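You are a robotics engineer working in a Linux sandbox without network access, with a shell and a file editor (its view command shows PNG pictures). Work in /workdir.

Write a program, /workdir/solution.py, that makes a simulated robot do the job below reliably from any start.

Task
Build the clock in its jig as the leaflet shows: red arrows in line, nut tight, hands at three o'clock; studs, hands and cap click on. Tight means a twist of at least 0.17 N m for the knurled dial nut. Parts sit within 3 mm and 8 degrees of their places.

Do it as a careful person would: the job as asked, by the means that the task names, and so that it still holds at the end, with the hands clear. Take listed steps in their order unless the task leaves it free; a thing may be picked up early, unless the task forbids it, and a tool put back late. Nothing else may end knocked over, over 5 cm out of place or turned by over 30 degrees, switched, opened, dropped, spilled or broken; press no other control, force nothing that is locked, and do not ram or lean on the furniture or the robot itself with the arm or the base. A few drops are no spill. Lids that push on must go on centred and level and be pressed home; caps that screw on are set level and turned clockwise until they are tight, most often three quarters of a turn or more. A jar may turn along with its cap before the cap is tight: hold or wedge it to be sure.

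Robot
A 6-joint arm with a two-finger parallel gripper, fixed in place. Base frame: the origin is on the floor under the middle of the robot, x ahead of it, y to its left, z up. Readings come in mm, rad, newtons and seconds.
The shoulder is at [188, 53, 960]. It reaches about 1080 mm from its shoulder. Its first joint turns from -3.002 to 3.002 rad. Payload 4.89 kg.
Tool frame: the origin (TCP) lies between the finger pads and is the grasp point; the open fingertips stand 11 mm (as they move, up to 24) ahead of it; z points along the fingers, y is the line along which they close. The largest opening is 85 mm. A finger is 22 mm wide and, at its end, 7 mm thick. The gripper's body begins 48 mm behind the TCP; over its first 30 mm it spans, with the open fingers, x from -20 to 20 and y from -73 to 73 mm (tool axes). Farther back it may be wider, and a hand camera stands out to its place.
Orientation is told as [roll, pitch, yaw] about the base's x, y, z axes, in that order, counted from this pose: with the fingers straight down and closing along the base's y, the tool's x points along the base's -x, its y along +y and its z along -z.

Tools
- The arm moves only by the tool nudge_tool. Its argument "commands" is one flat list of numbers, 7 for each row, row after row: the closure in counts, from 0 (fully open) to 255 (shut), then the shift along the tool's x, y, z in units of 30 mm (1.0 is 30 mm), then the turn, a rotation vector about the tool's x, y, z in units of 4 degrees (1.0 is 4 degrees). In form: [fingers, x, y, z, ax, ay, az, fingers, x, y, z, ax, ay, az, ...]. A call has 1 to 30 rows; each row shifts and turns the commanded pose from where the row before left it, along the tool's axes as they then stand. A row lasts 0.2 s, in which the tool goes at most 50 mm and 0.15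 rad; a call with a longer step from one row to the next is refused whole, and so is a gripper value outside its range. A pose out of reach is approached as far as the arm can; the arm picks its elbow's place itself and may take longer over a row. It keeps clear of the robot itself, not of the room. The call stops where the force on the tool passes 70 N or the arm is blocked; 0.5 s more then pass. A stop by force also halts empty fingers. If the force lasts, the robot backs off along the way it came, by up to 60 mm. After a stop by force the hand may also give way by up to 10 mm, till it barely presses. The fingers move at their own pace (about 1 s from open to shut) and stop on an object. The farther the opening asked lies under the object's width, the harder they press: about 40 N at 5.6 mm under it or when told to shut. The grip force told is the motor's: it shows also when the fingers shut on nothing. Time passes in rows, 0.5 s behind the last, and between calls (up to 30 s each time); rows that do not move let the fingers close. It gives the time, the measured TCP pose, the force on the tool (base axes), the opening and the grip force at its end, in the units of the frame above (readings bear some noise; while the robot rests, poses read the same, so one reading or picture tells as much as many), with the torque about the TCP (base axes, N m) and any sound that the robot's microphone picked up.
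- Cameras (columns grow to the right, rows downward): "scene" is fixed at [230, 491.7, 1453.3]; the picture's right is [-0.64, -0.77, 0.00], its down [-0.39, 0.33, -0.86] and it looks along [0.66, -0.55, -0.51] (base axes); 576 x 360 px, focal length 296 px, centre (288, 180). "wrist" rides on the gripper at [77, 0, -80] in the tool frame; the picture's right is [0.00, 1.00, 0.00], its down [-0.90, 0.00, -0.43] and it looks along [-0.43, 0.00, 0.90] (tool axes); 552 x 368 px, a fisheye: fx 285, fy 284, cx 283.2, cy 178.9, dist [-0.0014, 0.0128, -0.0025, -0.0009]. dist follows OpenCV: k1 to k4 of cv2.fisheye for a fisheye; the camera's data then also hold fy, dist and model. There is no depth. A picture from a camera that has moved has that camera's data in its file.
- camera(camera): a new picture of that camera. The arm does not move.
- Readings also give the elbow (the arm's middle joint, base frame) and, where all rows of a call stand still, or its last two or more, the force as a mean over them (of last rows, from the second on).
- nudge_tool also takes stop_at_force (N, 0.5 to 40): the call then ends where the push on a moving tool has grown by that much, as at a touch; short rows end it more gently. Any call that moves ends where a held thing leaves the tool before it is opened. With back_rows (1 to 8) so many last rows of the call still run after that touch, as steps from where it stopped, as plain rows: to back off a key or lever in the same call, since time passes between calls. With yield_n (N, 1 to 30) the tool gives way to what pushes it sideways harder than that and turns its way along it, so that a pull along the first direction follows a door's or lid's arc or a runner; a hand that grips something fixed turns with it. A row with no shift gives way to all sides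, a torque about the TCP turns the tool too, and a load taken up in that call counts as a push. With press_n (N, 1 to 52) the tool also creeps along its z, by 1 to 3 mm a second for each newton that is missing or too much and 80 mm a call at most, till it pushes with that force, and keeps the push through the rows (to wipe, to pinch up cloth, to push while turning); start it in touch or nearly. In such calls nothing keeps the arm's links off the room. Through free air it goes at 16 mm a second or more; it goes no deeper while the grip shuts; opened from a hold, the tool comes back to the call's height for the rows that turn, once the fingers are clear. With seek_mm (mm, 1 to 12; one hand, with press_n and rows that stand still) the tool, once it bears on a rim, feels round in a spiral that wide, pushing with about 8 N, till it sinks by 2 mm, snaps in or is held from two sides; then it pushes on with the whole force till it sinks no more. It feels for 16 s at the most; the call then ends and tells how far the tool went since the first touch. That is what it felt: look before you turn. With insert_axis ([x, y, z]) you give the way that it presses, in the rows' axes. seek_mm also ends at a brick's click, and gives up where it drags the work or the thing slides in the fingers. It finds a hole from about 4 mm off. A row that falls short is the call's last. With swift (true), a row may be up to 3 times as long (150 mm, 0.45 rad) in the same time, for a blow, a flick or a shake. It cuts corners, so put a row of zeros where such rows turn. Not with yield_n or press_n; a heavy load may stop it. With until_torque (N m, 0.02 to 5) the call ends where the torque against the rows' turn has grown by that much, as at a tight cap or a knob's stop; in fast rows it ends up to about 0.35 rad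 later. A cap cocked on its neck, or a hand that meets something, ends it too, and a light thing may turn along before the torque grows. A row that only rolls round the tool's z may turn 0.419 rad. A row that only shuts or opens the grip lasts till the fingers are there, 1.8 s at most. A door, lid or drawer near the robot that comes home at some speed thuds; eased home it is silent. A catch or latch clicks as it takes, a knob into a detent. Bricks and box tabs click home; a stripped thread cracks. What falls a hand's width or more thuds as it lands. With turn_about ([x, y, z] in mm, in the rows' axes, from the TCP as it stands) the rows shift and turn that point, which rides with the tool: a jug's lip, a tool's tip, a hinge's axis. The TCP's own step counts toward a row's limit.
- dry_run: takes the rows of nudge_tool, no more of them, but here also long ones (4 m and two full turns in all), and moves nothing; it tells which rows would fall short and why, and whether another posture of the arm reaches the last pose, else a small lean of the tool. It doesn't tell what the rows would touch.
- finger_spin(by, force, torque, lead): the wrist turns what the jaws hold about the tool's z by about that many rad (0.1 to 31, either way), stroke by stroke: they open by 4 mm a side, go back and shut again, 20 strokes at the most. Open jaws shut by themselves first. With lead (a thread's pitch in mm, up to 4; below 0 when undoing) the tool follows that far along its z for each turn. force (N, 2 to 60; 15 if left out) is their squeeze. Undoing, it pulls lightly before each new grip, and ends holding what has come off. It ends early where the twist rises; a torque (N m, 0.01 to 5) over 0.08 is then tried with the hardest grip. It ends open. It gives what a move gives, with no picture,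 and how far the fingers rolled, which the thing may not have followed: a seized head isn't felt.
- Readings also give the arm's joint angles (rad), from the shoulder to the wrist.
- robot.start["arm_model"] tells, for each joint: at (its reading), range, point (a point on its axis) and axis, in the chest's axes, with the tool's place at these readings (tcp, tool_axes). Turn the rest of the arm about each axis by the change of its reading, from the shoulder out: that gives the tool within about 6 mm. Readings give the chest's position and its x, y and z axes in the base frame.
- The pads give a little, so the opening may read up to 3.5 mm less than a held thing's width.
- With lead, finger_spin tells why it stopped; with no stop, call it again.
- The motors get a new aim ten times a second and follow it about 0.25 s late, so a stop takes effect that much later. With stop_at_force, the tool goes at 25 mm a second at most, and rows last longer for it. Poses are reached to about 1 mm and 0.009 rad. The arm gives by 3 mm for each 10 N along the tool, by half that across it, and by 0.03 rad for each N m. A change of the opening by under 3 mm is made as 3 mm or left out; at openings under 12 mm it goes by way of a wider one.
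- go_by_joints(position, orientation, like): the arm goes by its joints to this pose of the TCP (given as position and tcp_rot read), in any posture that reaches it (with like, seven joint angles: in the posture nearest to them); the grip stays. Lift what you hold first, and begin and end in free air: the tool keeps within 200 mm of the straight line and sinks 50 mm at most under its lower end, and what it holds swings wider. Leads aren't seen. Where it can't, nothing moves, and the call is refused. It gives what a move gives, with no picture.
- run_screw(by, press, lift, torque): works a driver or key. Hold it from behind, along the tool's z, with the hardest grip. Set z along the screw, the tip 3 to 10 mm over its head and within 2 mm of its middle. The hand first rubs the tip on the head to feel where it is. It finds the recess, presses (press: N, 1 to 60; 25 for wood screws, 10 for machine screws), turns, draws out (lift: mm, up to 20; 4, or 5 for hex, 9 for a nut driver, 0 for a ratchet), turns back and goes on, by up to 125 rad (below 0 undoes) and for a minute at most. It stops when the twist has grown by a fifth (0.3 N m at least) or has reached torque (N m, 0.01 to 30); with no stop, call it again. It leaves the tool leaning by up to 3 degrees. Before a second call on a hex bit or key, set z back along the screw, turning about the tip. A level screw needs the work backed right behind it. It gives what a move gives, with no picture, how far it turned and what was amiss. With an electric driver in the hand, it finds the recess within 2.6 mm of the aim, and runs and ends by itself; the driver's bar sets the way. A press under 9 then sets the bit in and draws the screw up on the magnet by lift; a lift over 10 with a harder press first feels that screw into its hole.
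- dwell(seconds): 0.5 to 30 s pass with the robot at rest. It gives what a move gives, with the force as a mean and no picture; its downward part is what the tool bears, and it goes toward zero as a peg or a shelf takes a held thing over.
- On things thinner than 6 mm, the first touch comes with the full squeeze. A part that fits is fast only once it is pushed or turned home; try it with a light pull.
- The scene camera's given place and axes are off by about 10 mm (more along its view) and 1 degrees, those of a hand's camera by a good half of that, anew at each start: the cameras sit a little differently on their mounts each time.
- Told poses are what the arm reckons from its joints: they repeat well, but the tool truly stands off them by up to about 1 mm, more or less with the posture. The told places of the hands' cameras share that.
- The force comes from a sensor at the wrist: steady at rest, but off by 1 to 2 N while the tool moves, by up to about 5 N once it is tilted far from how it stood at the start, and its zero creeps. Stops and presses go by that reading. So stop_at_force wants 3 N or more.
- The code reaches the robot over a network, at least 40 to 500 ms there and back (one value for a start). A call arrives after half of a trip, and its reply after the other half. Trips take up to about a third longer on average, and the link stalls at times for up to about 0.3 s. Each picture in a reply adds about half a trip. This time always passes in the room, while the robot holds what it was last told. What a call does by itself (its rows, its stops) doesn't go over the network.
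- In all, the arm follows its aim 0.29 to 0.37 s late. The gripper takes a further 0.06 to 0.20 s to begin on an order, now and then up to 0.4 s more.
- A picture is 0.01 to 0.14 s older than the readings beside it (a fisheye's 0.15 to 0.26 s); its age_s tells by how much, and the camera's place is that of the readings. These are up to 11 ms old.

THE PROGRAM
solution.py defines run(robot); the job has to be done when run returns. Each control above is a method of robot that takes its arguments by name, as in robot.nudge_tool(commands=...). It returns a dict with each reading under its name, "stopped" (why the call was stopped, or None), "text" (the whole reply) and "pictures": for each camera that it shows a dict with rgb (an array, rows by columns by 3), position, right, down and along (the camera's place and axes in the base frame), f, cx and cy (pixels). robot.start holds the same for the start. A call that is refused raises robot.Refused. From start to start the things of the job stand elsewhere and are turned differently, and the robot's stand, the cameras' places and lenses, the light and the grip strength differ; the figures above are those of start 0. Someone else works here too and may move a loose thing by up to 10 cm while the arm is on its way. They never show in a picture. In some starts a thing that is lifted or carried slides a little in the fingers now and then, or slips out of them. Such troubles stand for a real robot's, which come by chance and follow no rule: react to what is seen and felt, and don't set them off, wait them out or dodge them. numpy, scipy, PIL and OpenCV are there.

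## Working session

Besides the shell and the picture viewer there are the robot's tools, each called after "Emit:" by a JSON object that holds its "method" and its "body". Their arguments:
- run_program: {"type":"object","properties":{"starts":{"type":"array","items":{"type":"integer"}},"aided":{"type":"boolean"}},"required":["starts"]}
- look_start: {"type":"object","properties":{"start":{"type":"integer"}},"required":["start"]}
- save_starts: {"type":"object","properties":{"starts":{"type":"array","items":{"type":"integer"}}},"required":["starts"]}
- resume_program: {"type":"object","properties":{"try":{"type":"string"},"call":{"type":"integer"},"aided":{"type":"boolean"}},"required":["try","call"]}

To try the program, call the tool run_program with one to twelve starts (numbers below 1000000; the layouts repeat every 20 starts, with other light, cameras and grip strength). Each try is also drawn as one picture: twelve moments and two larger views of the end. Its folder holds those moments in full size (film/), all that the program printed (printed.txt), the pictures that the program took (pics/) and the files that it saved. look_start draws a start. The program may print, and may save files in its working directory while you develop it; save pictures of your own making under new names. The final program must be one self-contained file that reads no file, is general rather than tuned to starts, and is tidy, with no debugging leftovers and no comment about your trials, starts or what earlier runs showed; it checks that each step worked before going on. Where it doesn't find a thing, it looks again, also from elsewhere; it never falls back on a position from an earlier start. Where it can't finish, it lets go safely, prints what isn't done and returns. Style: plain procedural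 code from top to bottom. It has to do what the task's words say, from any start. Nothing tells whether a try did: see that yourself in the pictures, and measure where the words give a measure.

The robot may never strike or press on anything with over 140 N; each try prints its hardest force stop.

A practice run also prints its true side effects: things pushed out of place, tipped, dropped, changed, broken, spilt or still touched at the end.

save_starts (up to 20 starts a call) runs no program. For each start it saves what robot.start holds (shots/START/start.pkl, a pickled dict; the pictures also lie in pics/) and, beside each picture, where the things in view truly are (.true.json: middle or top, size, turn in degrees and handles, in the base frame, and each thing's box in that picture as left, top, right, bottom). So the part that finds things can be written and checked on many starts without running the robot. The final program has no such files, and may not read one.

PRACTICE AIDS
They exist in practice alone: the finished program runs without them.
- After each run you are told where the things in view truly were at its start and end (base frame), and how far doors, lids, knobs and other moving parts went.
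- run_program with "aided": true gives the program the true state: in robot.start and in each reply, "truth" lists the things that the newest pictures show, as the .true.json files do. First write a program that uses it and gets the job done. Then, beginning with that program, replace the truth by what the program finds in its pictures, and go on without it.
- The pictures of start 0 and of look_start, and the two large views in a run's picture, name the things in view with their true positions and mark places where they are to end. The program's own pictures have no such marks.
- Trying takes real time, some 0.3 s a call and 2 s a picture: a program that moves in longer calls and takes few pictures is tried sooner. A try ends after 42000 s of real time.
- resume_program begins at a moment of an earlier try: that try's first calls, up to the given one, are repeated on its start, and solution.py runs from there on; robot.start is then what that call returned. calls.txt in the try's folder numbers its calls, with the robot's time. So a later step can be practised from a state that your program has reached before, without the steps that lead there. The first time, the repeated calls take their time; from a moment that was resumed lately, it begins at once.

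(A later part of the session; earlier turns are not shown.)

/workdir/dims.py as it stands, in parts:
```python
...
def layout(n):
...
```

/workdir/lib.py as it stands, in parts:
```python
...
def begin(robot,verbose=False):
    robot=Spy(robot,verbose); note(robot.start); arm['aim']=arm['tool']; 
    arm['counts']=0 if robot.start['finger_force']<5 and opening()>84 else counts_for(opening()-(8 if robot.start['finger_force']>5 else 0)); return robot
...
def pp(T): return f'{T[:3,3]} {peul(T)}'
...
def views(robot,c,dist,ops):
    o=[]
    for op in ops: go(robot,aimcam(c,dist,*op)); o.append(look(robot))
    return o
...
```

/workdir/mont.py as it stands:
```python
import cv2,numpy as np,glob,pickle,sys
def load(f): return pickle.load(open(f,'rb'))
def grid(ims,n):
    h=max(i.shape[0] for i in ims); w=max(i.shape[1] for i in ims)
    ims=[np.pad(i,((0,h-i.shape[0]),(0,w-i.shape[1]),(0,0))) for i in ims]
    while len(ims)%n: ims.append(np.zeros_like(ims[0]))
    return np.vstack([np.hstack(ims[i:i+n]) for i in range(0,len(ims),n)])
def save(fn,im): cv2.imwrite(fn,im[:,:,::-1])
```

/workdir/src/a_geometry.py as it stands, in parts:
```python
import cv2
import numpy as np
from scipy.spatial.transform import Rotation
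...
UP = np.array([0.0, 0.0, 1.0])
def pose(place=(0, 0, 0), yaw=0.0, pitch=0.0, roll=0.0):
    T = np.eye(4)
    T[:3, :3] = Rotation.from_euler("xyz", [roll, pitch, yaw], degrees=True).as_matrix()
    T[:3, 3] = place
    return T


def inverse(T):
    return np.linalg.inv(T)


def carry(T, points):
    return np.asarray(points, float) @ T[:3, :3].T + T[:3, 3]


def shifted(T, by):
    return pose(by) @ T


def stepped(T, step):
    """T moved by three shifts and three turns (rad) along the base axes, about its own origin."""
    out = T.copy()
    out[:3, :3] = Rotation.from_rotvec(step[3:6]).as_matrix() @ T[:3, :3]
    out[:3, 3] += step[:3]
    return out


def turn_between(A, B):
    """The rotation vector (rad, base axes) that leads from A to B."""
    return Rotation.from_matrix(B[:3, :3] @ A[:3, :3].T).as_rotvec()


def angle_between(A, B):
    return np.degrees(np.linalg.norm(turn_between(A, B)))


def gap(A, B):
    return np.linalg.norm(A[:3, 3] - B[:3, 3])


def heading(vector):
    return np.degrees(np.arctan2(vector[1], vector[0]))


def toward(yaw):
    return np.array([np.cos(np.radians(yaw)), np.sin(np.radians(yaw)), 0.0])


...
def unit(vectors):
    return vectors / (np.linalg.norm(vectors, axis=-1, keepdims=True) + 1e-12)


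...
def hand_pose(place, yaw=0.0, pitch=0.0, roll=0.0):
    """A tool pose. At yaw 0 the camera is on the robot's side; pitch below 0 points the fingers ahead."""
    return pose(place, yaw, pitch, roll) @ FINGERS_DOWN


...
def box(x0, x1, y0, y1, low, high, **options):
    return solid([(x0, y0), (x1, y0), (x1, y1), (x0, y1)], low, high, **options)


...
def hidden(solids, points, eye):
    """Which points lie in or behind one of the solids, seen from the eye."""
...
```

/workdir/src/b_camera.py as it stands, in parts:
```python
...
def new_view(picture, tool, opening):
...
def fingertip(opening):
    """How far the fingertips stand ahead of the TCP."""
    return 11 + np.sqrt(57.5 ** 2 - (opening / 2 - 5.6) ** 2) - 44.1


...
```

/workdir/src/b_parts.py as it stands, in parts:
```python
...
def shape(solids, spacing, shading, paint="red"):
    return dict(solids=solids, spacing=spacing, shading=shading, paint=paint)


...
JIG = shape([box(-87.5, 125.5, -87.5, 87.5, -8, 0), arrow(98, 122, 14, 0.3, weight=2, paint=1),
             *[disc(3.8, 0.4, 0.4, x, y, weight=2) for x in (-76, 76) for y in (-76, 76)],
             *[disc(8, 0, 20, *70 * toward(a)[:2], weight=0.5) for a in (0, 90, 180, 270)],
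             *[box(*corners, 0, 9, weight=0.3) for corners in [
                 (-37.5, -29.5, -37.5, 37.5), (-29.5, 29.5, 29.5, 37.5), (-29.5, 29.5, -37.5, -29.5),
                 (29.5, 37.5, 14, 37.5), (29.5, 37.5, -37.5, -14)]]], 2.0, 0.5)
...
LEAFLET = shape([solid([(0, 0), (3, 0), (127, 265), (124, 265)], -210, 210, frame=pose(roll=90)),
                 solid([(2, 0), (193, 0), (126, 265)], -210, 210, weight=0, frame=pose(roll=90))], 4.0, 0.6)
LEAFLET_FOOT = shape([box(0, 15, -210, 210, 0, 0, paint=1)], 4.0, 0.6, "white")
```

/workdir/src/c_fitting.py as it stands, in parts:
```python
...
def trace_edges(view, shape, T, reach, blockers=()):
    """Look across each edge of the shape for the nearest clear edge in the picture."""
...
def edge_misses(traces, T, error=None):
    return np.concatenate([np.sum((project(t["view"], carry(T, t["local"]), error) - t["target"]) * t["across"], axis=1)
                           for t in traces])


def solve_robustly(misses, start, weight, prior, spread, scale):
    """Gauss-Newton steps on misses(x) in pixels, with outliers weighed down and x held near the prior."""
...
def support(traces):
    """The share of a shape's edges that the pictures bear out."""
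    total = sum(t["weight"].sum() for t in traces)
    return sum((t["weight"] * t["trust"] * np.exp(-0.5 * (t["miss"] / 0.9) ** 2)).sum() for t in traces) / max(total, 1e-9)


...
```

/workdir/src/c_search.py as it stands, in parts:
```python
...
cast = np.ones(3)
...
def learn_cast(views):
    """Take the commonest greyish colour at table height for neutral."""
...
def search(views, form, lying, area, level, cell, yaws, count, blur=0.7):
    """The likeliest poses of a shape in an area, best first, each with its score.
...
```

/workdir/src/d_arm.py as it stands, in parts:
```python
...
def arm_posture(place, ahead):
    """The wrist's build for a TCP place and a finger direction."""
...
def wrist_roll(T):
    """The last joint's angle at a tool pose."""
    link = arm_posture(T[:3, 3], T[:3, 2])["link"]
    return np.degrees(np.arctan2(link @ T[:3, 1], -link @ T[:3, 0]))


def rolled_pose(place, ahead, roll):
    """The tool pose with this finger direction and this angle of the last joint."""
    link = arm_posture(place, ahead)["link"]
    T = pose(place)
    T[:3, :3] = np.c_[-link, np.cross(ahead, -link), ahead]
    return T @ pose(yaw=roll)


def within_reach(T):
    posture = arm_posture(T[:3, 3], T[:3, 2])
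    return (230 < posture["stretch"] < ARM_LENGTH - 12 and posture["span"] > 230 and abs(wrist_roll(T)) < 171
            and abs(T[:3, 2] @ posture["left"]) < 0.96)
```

View /workdir/v/a.png

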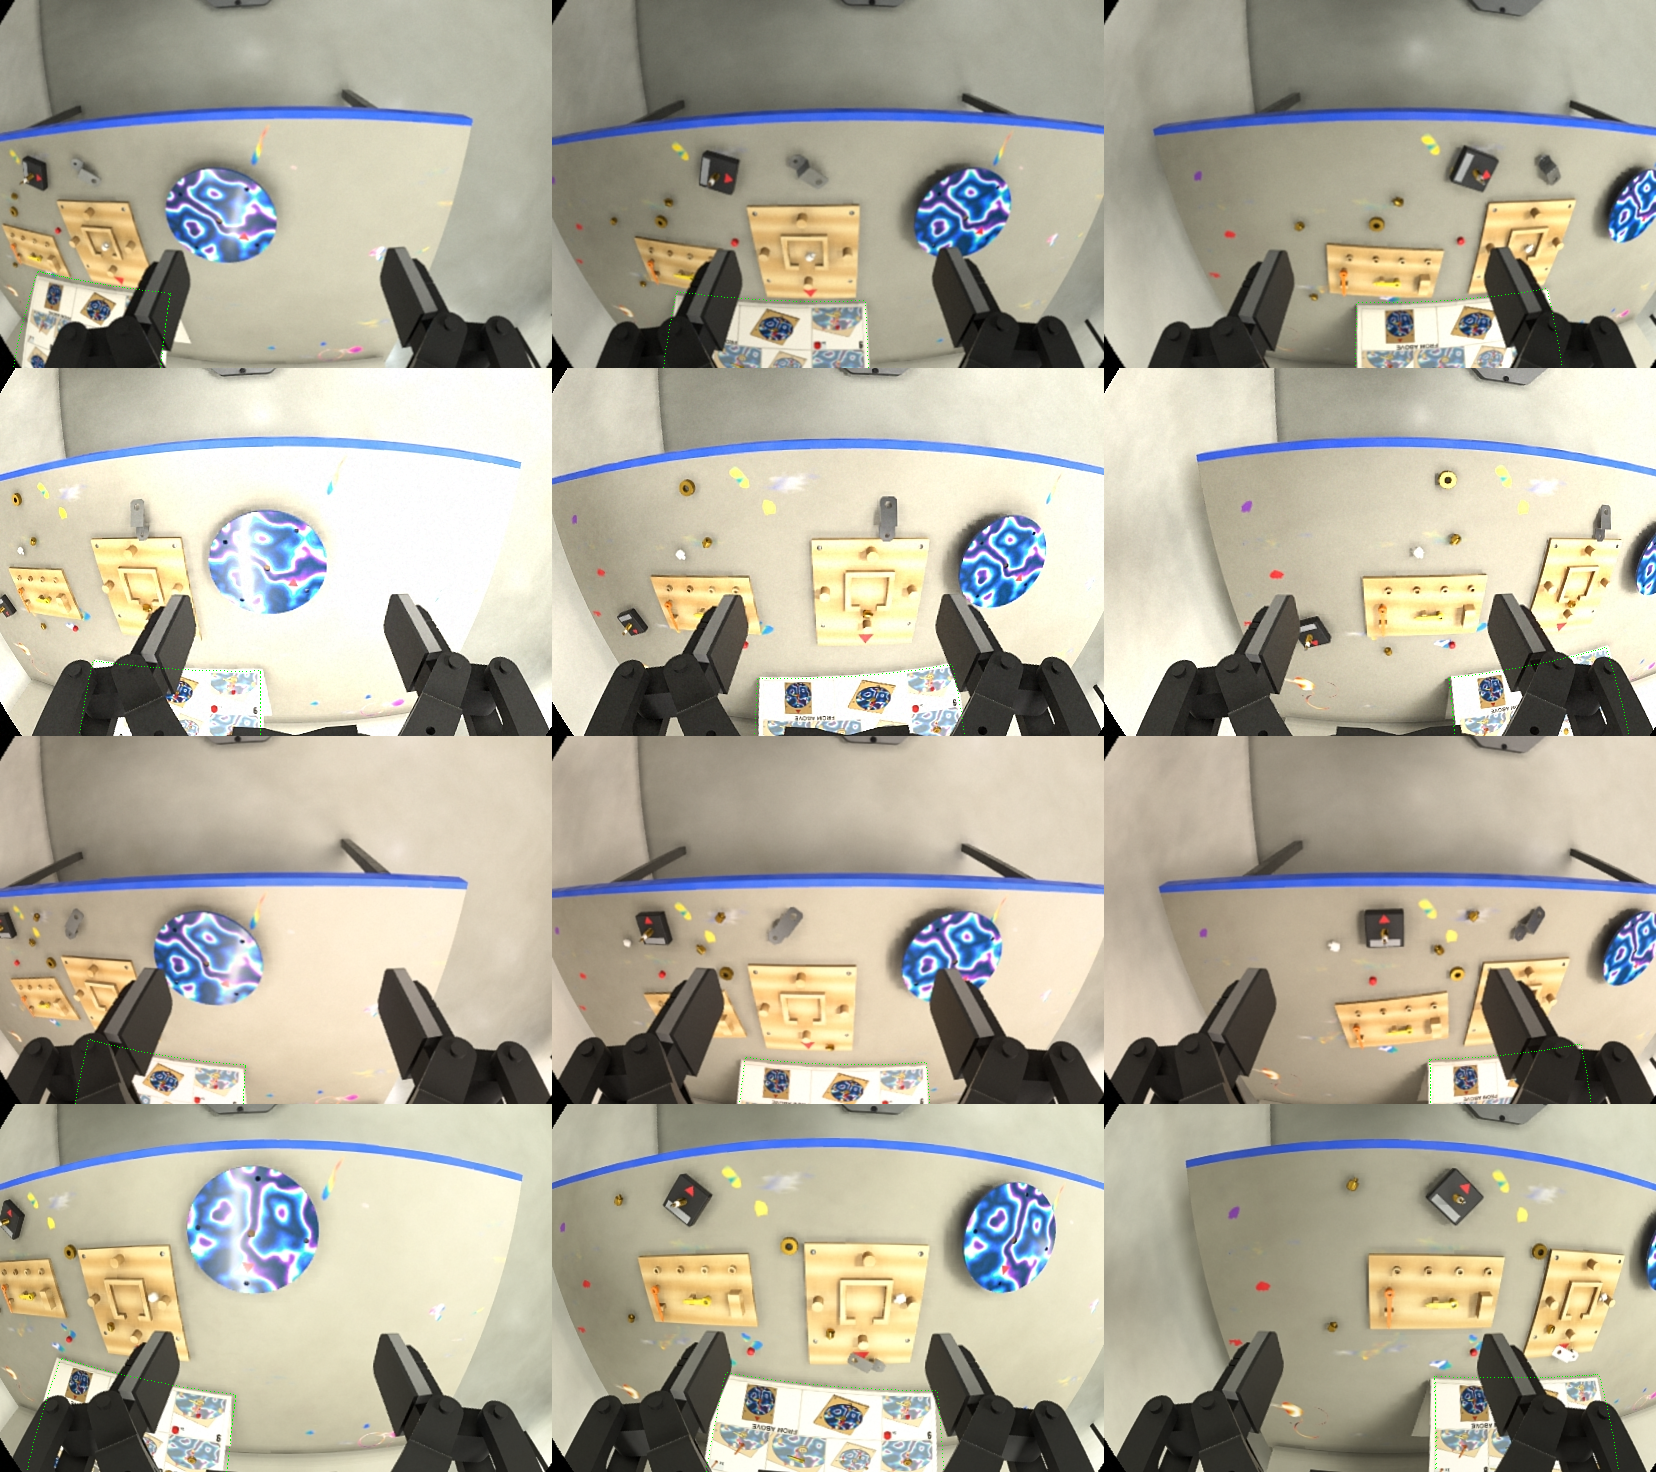

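```bash
cd /workdir
cat > src/d_world.py <<'EOF'
# ---------------------------------------------------------------- what stands where, and keeping clear of it

world = {}


def remember(name, form, T):
    solids = []
    for part in form["solids"]:
        if not part["flat"]:
            normals, corners = part["normals"] @ T[:3, :3].T, carry(T, part["corners"])
            solids.append(dict(normals=normals, offsets=part["offsets"] + normals @ T[:3, 3], flat=False,
                               low=corners.min(axis=0), high=corners.max(axis=0)))
    world[name] = dict(form=form, pose=T, solids=solids, low=np.min([s["low"] for s in solids], axis=0),
                       high=np.max([s["high"] for s in solids], axis=0))


def pose_of(name):
    return world[name]["pose"]


def solids_but(*names):
    return [s for name, thing in world.items() if name not in names for s in thing["solids"]]


def chain(start, end, count, mirror=((1, 1),)):
    """Balls (x, y, z, radius) along a line, with their mirror images in x and y."""
    return np.vstack([np.linspace(start, end, count) * [sx, sy, 1, 1] for sx, sy in mirror])


@lru_cache(maxsize=None)
def hand_balls(width):
    """Balls that fill the gripper and its camera, in the tool's frame."""
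    half, tip = width / 2, fingertip(width)
    both, four = ((1, 1), (1, -1)), ((1, 1), (1, -1), (-1, 1), (-1, -1))
    knuckle = (6, 53.5 + 11 * (width / 85) ** 2, -65 - 0.2 * max(width - 24, 0), 9)
    return np.vstack([
        *[chain((-10.5, half + y, tip - z, 0.5), (10.5, half + y, tip - z, 0.5), 7, both)
          for y, z in ((0.5, 0.5), (3.5, 0.5), (6.5, 0.5), (0.5, 4), (6.5, 4), (0.5, 8), (7, 8), (0.5, 13), (7, 13))],
        chain((7, half + 4, tip - 16, 4), (7, half + 4, tip - 36, 4), 4, four),
        chain((4, half + 6, tip - 15, 5), (4, half + 15, tip - 38, 10), 4, four),
        chain((6, half + 18, tip - 46, 9), knuckle, 4, four),
        chain(knuckle, (6, 32, -92, 10), 3, four),
        chain((12, half + 8, tip - 47, 8), (12, 14, -75, 8), 4, four),
        chain((0, 0, -70, 22), (0, 20, -72, 22), 2, both),
        [(*40 * toward(a)[:2], -88, 15) for a in range(0, 360, 45)],
        chain((0, 0, -110, 46), (0, 0, -290, 52), 6),
        chain((82, 0, -91, 24), (50, 0, -110, 24), 3)])


def body_balls(T, width, load=()):
    """The hand, what it holds, the wrist and the forearm at a tool pose."""
    local = np.vstack([hand_balls(round(width)), np.reshape(load, (-1, 4))])
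    posture = arm_posture(T[:3, 3], T[:3, 2])
    bend, end = posture["bend"], posture["forearm_end"]
    along = unit(end - SHOULDER)
    share = min((posture["stretch"] ** 2 + 425 ** 2 - 392 ** 2) / (2 * posture["stretch"]), 425)
    elbow = SHOULDER + along * share + np.cross(along, posture["left"]) * np.sqrt(425 ** 2 - share ** 2)
    return np.vstack([np.c_[carry(T, local[:, :3]), local[:, 3]],
                      np.linspace([*posture["wrist"], 58], [*bend, 70], 3),
                      np.linspace([*bend, 70], [*end, 86], 3), np.linspace([*end, 70], [*elbow, 65], 5)])


def clearance(balls, but=(), enough=12.0):
    """The least room between the balls and the known things. Room above a thing counts threefold."""
    least = enough
    reach = balls[:, 3:] + enough
    lows, highs = balls[:, :3] - reach, balls[:, :3] + reach
    for name, thing in world.items():
        if name in but:
            continue
        near = balls[((highs > thing["low"]) & (lows < thing["high"])).all(axis=1)]
        for s in thing["solids"] if len(near) else ():
            rooms = (near[:, :3] @ s["normals"].T - s["offsets"] - near[:, 3:]) * np.where(s["normals"][:, 2] > 0.95, 3, 1)
            least = min(least, rooms.max(axis=1).min())
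    return least


def room_along(poses, width, load=(), but=(), enough=12.0):
    """The least room that the arm has on its way through the poses; far below zero if one is out of reach."""
    if not all(within_reach(T) for T in poses):
        return -1000.0
    return clearance(np.vstack([body_balls(T, width, load) for T in poses]), but, enough)
EOF
python3 - <<'EOF'
s=open('/workdir/src/a_geometry.py').read()
s=s.replace("import cv2\n","from functools import lru_cache\nfrom itertools import product\n\nimport cv2\n")
open('/workdir/src/a_geometry.py','w').write(s)
s=open('/workdir/src/b_parts.py').read()
s+='''# The table with the partition behind it and the wall beside it, from the jig's origin.
ROOM = shape([box(-245, 600, -800, 900, -60, -8), box(450, 600, -800, 900, -8, 600), box(-900, 600, -900, -700, -8, 900)], 0, 0)
'''
open('/workdir/src/b_parts.py','w').write(s)
EOF
cat > src/e_motion.py <<'EOF'
# ---------------------------------------------------------------- moving the arm

# aim: the commanded tool pose; tool: the measured one; counts: the commanded closure;
# load: balls that fill the held part; offsets: the camera's told places in the tool's frame.
arm = dict(aim=None, tool=None, counts=0.0, reply=None, load=(), offsets=[])


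class Setback(Exception):
    """A step did not go as it should."""


def note(reply):
    arm["reply"] = reply
    arm["tool"] = hand_pose(reply["position"], *np.degrees(reply["tcp_rot"][::-1]))
    return reply


def opening():
    return arm["reply"]["grip_width"]


def counts_for(width):
    return float(np.clip((85.2 - width) / 0.3341, 0, 255))


def raised(T, by):
    return shifted(T, by * UP)


def between(A, B, share):
    """A pose on the straight way from A to B. Wide turns go the way round that the last joint allows."""
    turn = wrist_roll(B) - wrist_roll(A)
    if angle_between(A, B) < 25 and abs(turn) < 180:
        return stepped(A, np.r_[B[:3, 3] - A[:3, 3], turn_between(A, B)] * share)
    mixed = A + (B - A) * share
    return rolled_pose(mixed[:3, 3], unit(mixed[:3, 2]), wrist_roll(A) + turn * share)


def line_to(start, goal, step=35.0, turn=7.0):
    count = int(max(1, np.ceil(gap(start, goal) / step), np.ceil(angle_between(start, goal) / turn)))
    while True:
        poses = [between(start, goal, i / count) for i in range(count + 1)]
        if max(angle_between(A, B) for A, B in zip(poses, poses[1:])) < 1.15 * turn or count > 150:
            return poses[1:]
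        count += 1 + count // 4


def rows_for(poses, counts):
    rows, last = [], arm["aim"]
    for T, closure in zip(poses, counts):
        step = inverse(last) @ T
        rows += [closure, *(step[:3, 3] / 30), *(Rotation.from_matrix(step[:3, :3]).as_rotvec(degrees=True) / 4)]
        last = T
    return [float(x) for x in rows]


def follow(robot, poses, counts=None, **options):
    """Send the tool through the poses, a row each. True if it got to the last one unhindered."""
    counts = np.broadcast_to(arm["counts"] if counts is None else counts, len(poses))
    for first in range(0, len(poses), 30):
        part = slice(first, first + 30)
        reply = note(robot.nudge_tool(commands=rows_for(poses[part], counts[part]), **options))
        arm["aim"], arm["counts"] = poses[part][-1], counts[part][-1]
        hindered = reply["stopped"] or gap(arm["aim"], arm["tool"]) > 10 or angle_between(arm["aim"], arm["tool"]) > 4
        if hindered or "press_n" in options:
            arm["aim"] = arm["tool"]
            return not hindered
    return True


def go(robot, goal, step=35.0, turn=7.0, **options):
    return follow(robot, line_to(arm["aim"], goal, step, turn), **options)


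def set_fingers(robot, width):
    if abs(counts_for(width) - arm["counts"]) > 1:
        follow(robot, [arm["aim"]] * 2, counts_for(width))


def rest(robot):
    return note(robot.dwell(seconds=0.5))


def route(start, goal, width, load=(), but=()):
    """Poses that lead from start to goal clear of everything: straight, or up, across and down."""
    wanted = min(10.0, room_along([start], width, load, but) - 0.5, room_along([goal], width, load, but) - 0.5)
    ways = [[goal]]
    lower, higher = sorted([start[2, 3], goal[2, 3]])
    for height in sorted({max(lower, h) for h in (higher, higher + 25, higher + 60, 920.0, 1000.0, 1100.0)}):
        over_start, over_goal = (raised(T, max(0.0, height - T[2, 3])) for T in (start, goal))
        middle = (start[:3, 3] + goal[:3, 3]) / 2
        bearing = heading(middle - SHOULDER)
        upright = rolled_pose(SHOULDER * [1, 1, 0] + 540 * toward(bearing) + max(height, 880) * UP, -UP,
                              (wrist_roll(start) + wrist_roll(goal)) / 2)
        ways += [[over_start, over_goal, goal], [over_start, upright, over_goal, goal], [upright, goal]]
    for way in ways:
        poses = []
        for corner in way:
            last = poses[-1] if poses else start
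            if gap(last, corner) + angle_between(last, corner) > 0.01:
                poses += line_to(last, corner)
        steps = list(zip([start] + poses, poses))
        if all(angle_between(A, B) < 8.4 for A, B in steps) and room_along(
                poses + [between(A, B, 0.5) for A, B in steps] + [goal], width, load, but) >= max(wanted, -20):
            return poses or [goal]
    return None


def travel(robot, goal, but=()):
    poses = route(arm["aim"], goal, opening(), arm["load"], but)
    if poses is None:
        raise Setback("there is no clear way")
    if not follow(robot, poses):
        raise Setback(f"the arm was stopped on its way ({arm['reply']['stopped']})")


def look(robot):
    """A wrist picture of the arm at rest in free air, or barely touching."""
    rest(robot)
    view = new_view(robot.camera(camera="wrist")["pictures"]["wrist"], arm["tool"], opening())
    # The camera's place is told more finely than the tool's, so the tool's is worked out from it.
    arm["offsets"].append(inverse(view["tool"]) @ view["told"])
    offset = pose(np.mean(arm["offsets"], axis=0)[:3, 3])
    offset[:3, :3] = Rotation.from_matrix(np.array(arm["offsets"])[:, :3, :3]).mean().as_matrix()
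    arm["tool"] = view["tool"] = view["told"] @ inverse(offset)
    if gap(arm["aim"], arm["tool"]) > 1.5 or angle_between(arm["aim"], arm["tool"]) > 0.7:
        arm["aim"] = arm["tool"]
    return view
EOF
cat > src/f_looking.py <<'EOF'
# ---------------------------------------------------------------- looking for things


def viewpoint(point, distance, yaw, pitch, roll=0.0):
    """The tool pose from which the camera sees a point in the free middle of its picture."""
    T = hand_pose((0, 0, 0), yaw, pitch, roll)
    T[:3, 3] = point - carry(T, np.array([77, 0, -80]) + distance * unit(np.array([-0.36, 0, 0.93])))
    return T


def look_at(robot, point, distance, turn, pitch, roll=0.0, but=()):
    """A picture of a point, from as near to the wished pose as is free. turn counts from straight outward."""
    outward = heading(point - SHOULDER)
    options = product((0, 25, 50, 90, 140), (0, -20, 20, -40, 40, -70, 70), (0, -12, 12, -25, -40, -55))
    for farther, turned, tipped in sorted(options, key=lambda o: 0.6 * o[0] + 0.5 * abs(o[1]) + abs(o[2])):
        T = viewpoint(point, distance + farther, outward + turn + turned, pitch + tipped, roll)
        if pitch + tipped < -48 or room_along([T], opening(), arm["load"]) < 11:
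            continue
        if hidden(solids_but(*but), point[None] + 12 * UP, carry(T, (77, 0, -80)))[0]:
            continue
        poses = route(arm["aim"], T, opening(), arm["load"])
        if poses and follow(robot, poses):
            return [look(robot)]
    return []


def calibrate(views, jig):
    """Find how the camera sits on its mount, together with the jig's pose."""
    spread = np.r_[8, 8, 12, np.radians([1.5, 1.5, 1.5]), 20, 20, 0.6, np.radians([0.1, 0.1, 3])]
    x = np.r_[mount, np.zeros(6)]
    for reach, share in ((16, 0.3), (12, 0.5), (12, 1), (8, 1), (5, 1), (3, 1), (2, 1), (2, 1)):
        chosen = views[:max(3, int(share * len(views)))]
        form = JIG if reach < 6 else dict(JIG, solids=JIG["solids"][:2])
        traces = [t for t in (trace_edges(v, form, stepped(jig, x[6:]), reach) for v in chosen) if t]
        weight = np.concatenate([t["weight"] * t["trust"] for t in traces]) / 4
        x = solve_robustly(lambda x: edge_misses(traces, stepped(jig, x[6:]), x[:6]), x, weight, 0 * x, spread, 0.5 * reach)
        mount[:] = x[:6]
    for view in views:
        view.pop("free", None)
    return stepped(jig, x[6:]), support(traces)
EOF
cat > solution.py <<'EOF'
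import sys; sys.path.insert(0,'/workdir')
from lib import *
def run(robot):
    robot=begin(robot); V=[]; robot.tag='over'
    ys=[200,-120,-440]
    for y in (ys if arm['tool'][1,3]>-120 else ys[::-1]):
        go(robot,hand_pose((500,y,1050))); V.append(look(robot))
    learn_cast(V)
    J=search(V,JIG,pose((0,0,748)),(380,1060,-560,300),748,2.5,range(-12,13,4),1,blur=2)[0][0]; x,y=J[:2,3]
    L=search(V,LEAFLET_FOOT,pose((0,0,740)),(x+110,x+380,y-480,y+480),740,2.5,range(-16,17,2),1,blur=2)[0][0]
    L,q=fit(V,LEAFLET,L,[15,30,5,.5,.5,3],(14,8,4))
    remember('room',ROOM,J); remember('jig',JIG,J); remember('leaflet',LEAFLET,shifted(L,(-25,0,0))); remember('clutter',shape([box(-300,400,-700,700,0,65)],0,0),J)
    robot.tag='cal'; C=[]
    for a in [(320,0,20),(280,-60,5),(260,-120,10),(200,-90,0,20),(210,0,-15),(190,0,30),(200,60,0,-20),(250,110,10)]:
        C+=look_at(robot,J[:3,3]+[15,0,0],*a,but=['clutter'])
    J,q=calibrate(C+V,J); print('mount',mount[:3],np.degrees(mount[3:]),'jig',pp(J),round(q,2),len(C))
    L,q=fit(V+C,LEAFLET,L,[15,30,1,.5,.5,3],(10,5,3)); remember('leaflet',LEAFLET,L); remember('jig',JIG,J); remember('room',ROOM,J)
    robot.tag='sur'; set_fingers(robot,85); n=0
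    for x,ys in ((-120,(-520,-320,-120,80,300)),(110,(300,0,-180,-350,-520))):
        for y in ys: n+=len(look_at(robot,carry(J,(x,y,-8)),280,0,12,but=['clutter']))
    pickle.dump(dict(J=J,L=L,mount=mount.copy(),cast=cast.copy()),open('state.pkl','wb')); print(n)
EOF
```

```text
(no output)
```

Emit:
{"method": "run_program", "body": {"starts": [50], "aided": true}}

```text
start 50: the program ran to its end; ended at 80 s after 63 calls; force stops 0; side effects: none; picture: runs/018_start50/film.png
truly, at the start (base frame, mm): clock movement middle [474.0, -530.0, 768.0], turned -70.0 degrees; clock hanger middle [639.0, -280.0, 745.0], turned -37.0 degrees; poured dial middle [481.0, 37.0, 771.0], turned -34.0 degrees; knurled dial nut middle [429.0, -182.0, 744.0], turned 78.0 degrees; twelve stud middle [424.0, -325.0, 747.0], turned -114.0 degrees; hour stud middle [648.0, -558.0, 747.0], turned 123.0 degrees; hour stud middle [709.0, -396.0, 747.0], turned -50.0 degrees; hour stud middle [414.0, -379.0, 747.0], turned 147.0 degrees; short hour hand middle [610.0, -418.0, 759.0], turned -87.0 degrees; long minute hand middle [622.0, -494.0, 759.0], turned -87.0 degrees; centre cap middle [506.0, -356.0, 745.0], turned -109.0 degrees; dial rest middle [481.0, 37.0, 754.0], turned -59.0 degrees; clock leaflet middle [848.0, -54.0, 873.0], turned -100.0 degrees
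truly, at the end (base frame, mm): clock movement middle [474.0, -530.0, 768.0], turned -70.0 degrees; clock hanger middle [639.0, -280.0, 745.0], turned -37.0 degrees; poured dial middle [481.0, 37.0, 771.0], turned -34.0 degrees; knurled dial nut middle [429.0, -182.0, 744.0], turned 78.0 degrees; twelve stud middle [424.0, -325.0, 747.0], turned -114.0 degrees; hour stud middle [648.0, -558.0, 747.0], turned 123.0 degrees; hour stud middle [709.0, -396.0, 747.0], turned -50.0 degrees; hour stud middle [414.0, -379.0, 747.0], turned 147.0 degrees; short hour hand middle [610.0, -418.0, 759.0], turned -87.0 degrees; long minute hand middle [622.0, -494.0, 759.0], turned -87.0 degrees; clock parts board middle [600.0, -425.0, 753.0], turned -87.0 degrees
mount [1.94 4.89 8.58] [-0.77 -0.41  0.49] jig [ 559.51 -150.01  748.07] [0.1 0.1 0. ] 0.82 8
10
```

```bash
cd /workdir && python3 -c "
import numpy as np; m=np.load('v/mount50.npy'); print(m[:3],np.degrees(m[3:6]))"
```

```text
[1.93259136 5.20189196 7.8168492 ] [-0.75568518 -0.47981755  0.85519015]
```

```bash
cd /workdir && ls && wc -l src/* lib.py solution.py && cat solution.py lib.py
```

```text
__pycache__
cal0.py
dev.py
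dims.py
geo.py
hist.py
lib.py
mont.py
pics
runs
shots
solution.py
src
start0
t1.py
t2.py
t3.py
v
  166 src/a_geometry.py
   67 src/b_camera.py
   51 src/b_parts.py
   84 src/c_fitting.py
  120 src/c_search.py
   37 src/d_arm.py
   82 src/d_world.py
  128 src/e_motion.py
   40 src/f_looking.py
   72 lib.py
   21 solution.py
  868 total
import sys; sys.path.insert(0,'/workdir')
from lib import *
def run(robot):
    robot=begin(robot); V=[]; robot.tag='over'
    ys=[200,-120,-440]
    for y in (ys if arm['tool'][1,3]>-120 else ys[::-1]):
        go(robot,hand_pose((500,y,1050))); V.append(look(robot))
    learn_cast(V)
    J=search(V,JIG,pose((0,0,748)),(380,1060,-560,300),748,2.5,range(-12,13,4),1,blur=2)[0][0]; x,y=J[:2,3]
    L=search(V,LEAFLET_FOOT,pose((0,0,740)),(x+110,x+380,y-480,y+480),740,2.5,range(-16,17,2),1,blur=2)[0][0]
    L,q=fit(V,LEAFLET,L,[15,30,5,.5,.5,3],(14,8,4))
    remember('room',ROOM,J); remember('jig',JIG,J); remember('leaflet',LEAFLET,shifted(L,(-25,0,0))); remember('clutter',shape([box(-300,400,-700,700,0,65)],0,0),J)
    robot.tag='cal'; C=[]
    for a in [(320,0,20),(280,-60,5),(260,-120,10),(200,-90,0,20),(210,0,-15),(190,0,30),(200,60,0,-20),(250,110,10)]:
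        C+=look_at(robot,J[:3,3]+[15,0,0],*a,but=['clutter'])
    J,q=calibrate(C+V,J); print('mount',mount[:3],np.degrees(mount[3:]),'jig',pp(J),round(q,2),len(C))
    L,q=fit(V+C,LEAFLET,L,[15,30,1,.5,.5,3],(10,5,3)); remember('leaflet',LEAFLET,L); remember('jig',JIG,J); remember('room',ROOM,J)
    robot.tag='sur'; set_fingers(robot,85); n=0
    for x,ys in ((-120,(-520,-320,-120,80,300)),(110,(300,0,-180,-350,-520))):
        for y in ys: n+=len(look_at(robot,carry(J,(x,y,-8)),280,0,12,but=['clutter']))
    pickle.dump(dict(J=J,L=L,mount=mount.copy(),cast=cast.copy()),open('state.pkl','wb')); print(n)
import glob,pickle
for _f in sorted(glob.glob('/workdir/src/[a-z]_*.py')): exec(compile(open(_f).read(),_f,'exec'))
from mont import grid,save,load
def oldview(f):
    d=load(f); T=np.eye(4); T[:3,:3]=d['R']; T[:3,3]=d['p']
    v=new_view(d['pic'],T,d['r']['grip_width']); v['truth']=d['truth']; return v
def draw(view,pts,scale=3,half=None,ctr=None,col=(0,255,0)):
    uv=project(view,pts) if len(pts) else np.zeros((0,2))
    im=view['rgb']; o=np.zeros(2)
    if half:
        c=project(view,ctr) if ctr is not None else uv.mean(0)
        o=np.round(c).astype(int)-half
        im=cv2.warpAffine(im,np.array([[1,0,-o[0]],[0,1,-o[1]]],float),(2*half,2*half))
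    im=cv2.resize(im,None,fx=scale,fy=scale,interpolation=cv2.INTER_CUBIC)
    for p in (uv-o+.5)*scale-.5: cv2.circle(im,(int(round(p[0])),int(round(p[1]))),1 if scale>2.5 else 0,col,-1)
    return im
import os,time
np.set_printoptions(suppress=True,linewidth=200,precision=2)
def eul(T): return np.round(Rotation.from_matrix((T@FINGERS_DOWN)[:3,:3]).as_euler('xyz',degrees=True),1)
def peul(T): return np.round(Rotation.from_matrix(T[:3,:3]).as_euler('xyz',degrees=True),1)
class Spy:
    """logs calls, keeps truth"""
    def __init__(s,robot,verbose=False):
        s.r=robot; s.start=robot.start; s.Refused=robot.Refused; s.truth=robot.start.get('truth'); s.verbose=verbose; s.n=0; s.log=open('log.txt','w'); s.tag=''
    def __getattr__(s,name):
        def call(**kw):
            s.n+=1
            r=getattr(s.r,name)(**kw)
            if r.get('truth') and name=='camera': s.truth=r['truth']
            if name not in('camera',):
                std=('time','position','tcp_rot','ft_force','torque','grip_width','finger_force','joint','elbow','chest','mean force')
                extra=[l for l in r['text'].split('\n') if not l.startswith(std)]
                o={k:v for k,v in kw.items() if k!='commands'}
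                line=f"#{s.n} {r.get('time')} {name[:5]} {o if name!='dwell' else ''} p={r.get('position')} F={r.get('mean force',r.get('ft_force'))} M={r.get('torque')} w={r.get('grip_width')}/{r.get('finger_force')} {r['stopped'] or ''} {extra or ''}"
                print(line,file=s.log,flush=True)
                if s.verbose and (name!='dwell' or s.verbose>1): print(line)
            return r
        return call
_look=look
def look(robot):
    v=_look(robot); v['truth']=robot.truth; v['call']=robot.n; v['mount']=mount.copy(); v['aim']=arm['aim']
    pickle.dump({k:x for k,x in v.items()},open(f'v{robot.n:04d}{robot.tag}.pkl','wb')); return v
def begin(robot,verbose=False):
    robot=Spy(robot,verbose); note(robot.start); arm['aim']=arm['tool']; 
    arm['counts']=0 if robot.start['finger_force']<5 and opening()>84 else counts_for(opening()-(8 if robot.start['finger_force']>5 else 0)); return robot
def truth(robot,name): return [t for t in robot.truth if name in t['name']]
def tr(robot,name): return [(t['centre'],t['yaw'],t['tilt'],t['foot_top_z']) for t in truth(robot,name)]
def aimcam(c,dist,yaw,pitch,roll=0,up=0.15):
    T=hand_pose((0,0,0),yaw,pitch,roll); R=T[:3,:3]
    d=unit(R@np.array([-0.43,0,0.9])-up*R@np.array([-0.9,0,-0.43]))
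    T[:3,3]=np.array(c)-d*dist-R@np.array([77,0,-80]); return T
def pp(T): return f'{T[:3,3]} {peul(T)}'
def rep(tag=''):
    r=arm['reply']; print(tag,'p',arm['tool'][:3,3],'F',r.get('mean force',r['ft_force']),'M',r['torque'],'w',r['grip_width'],r['finger_force'],r['stopped'] or '',[l for l in r['text'].split('\n') if not l.startswith(('time','position','tcp_rot','ft_force','torque','grip_width','finger_force','joint','elbow','chest','mean force'))] or '')
FLAT=[2,2,.2,.1,.1,3]
def views(robot,c,dist,ops):
    o=[]
    for op in ops: go(robot,aimcam(c,dist,*op)); o.append(look(robot))
    return o
def align(robot,goal,n=2):
    for i in range(n+1):
        v=look(robot)
        if (gap(arm['tool'],goal)<.45 and angle_between(arm['tool'],goal)<.4) or i==n: break
        arm['aim']=arm['tool']; go(robot,goal)
    return v
def scene(robot,name):
    save(name+'.png',robot.camera(camera='scene')['pictures']['scene']['rgb'])
_tr=tr
def tr(robot,name): return [(t['centre'],t['yaw'],t['tilt']) for t in robot.truth if name in t['name'] and not (name=='dial' and t['name']!='poured dial')]
def about(p,a): return pose(p)@pose(pitch=-a)@pose(-np.array(p))
def rep(tag=''):
    r=arm['reply']; print(tag,'p',arm['tool'][:3,3],'F',r.get('mean force',r['ft_force']),'M',r['torque'],'w',r['grip_width'],r['finger_force'],[l.split('; the commanded')[0].replace('the force on the tool changed by as much as was asked','FORCE') for l in r['text'].split('\n') if not l.startswith(('time','position','tcp_rot','ft_force','torque','grip_width','finger_force','joint','elbow','chest','mean force'))] or '')
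```

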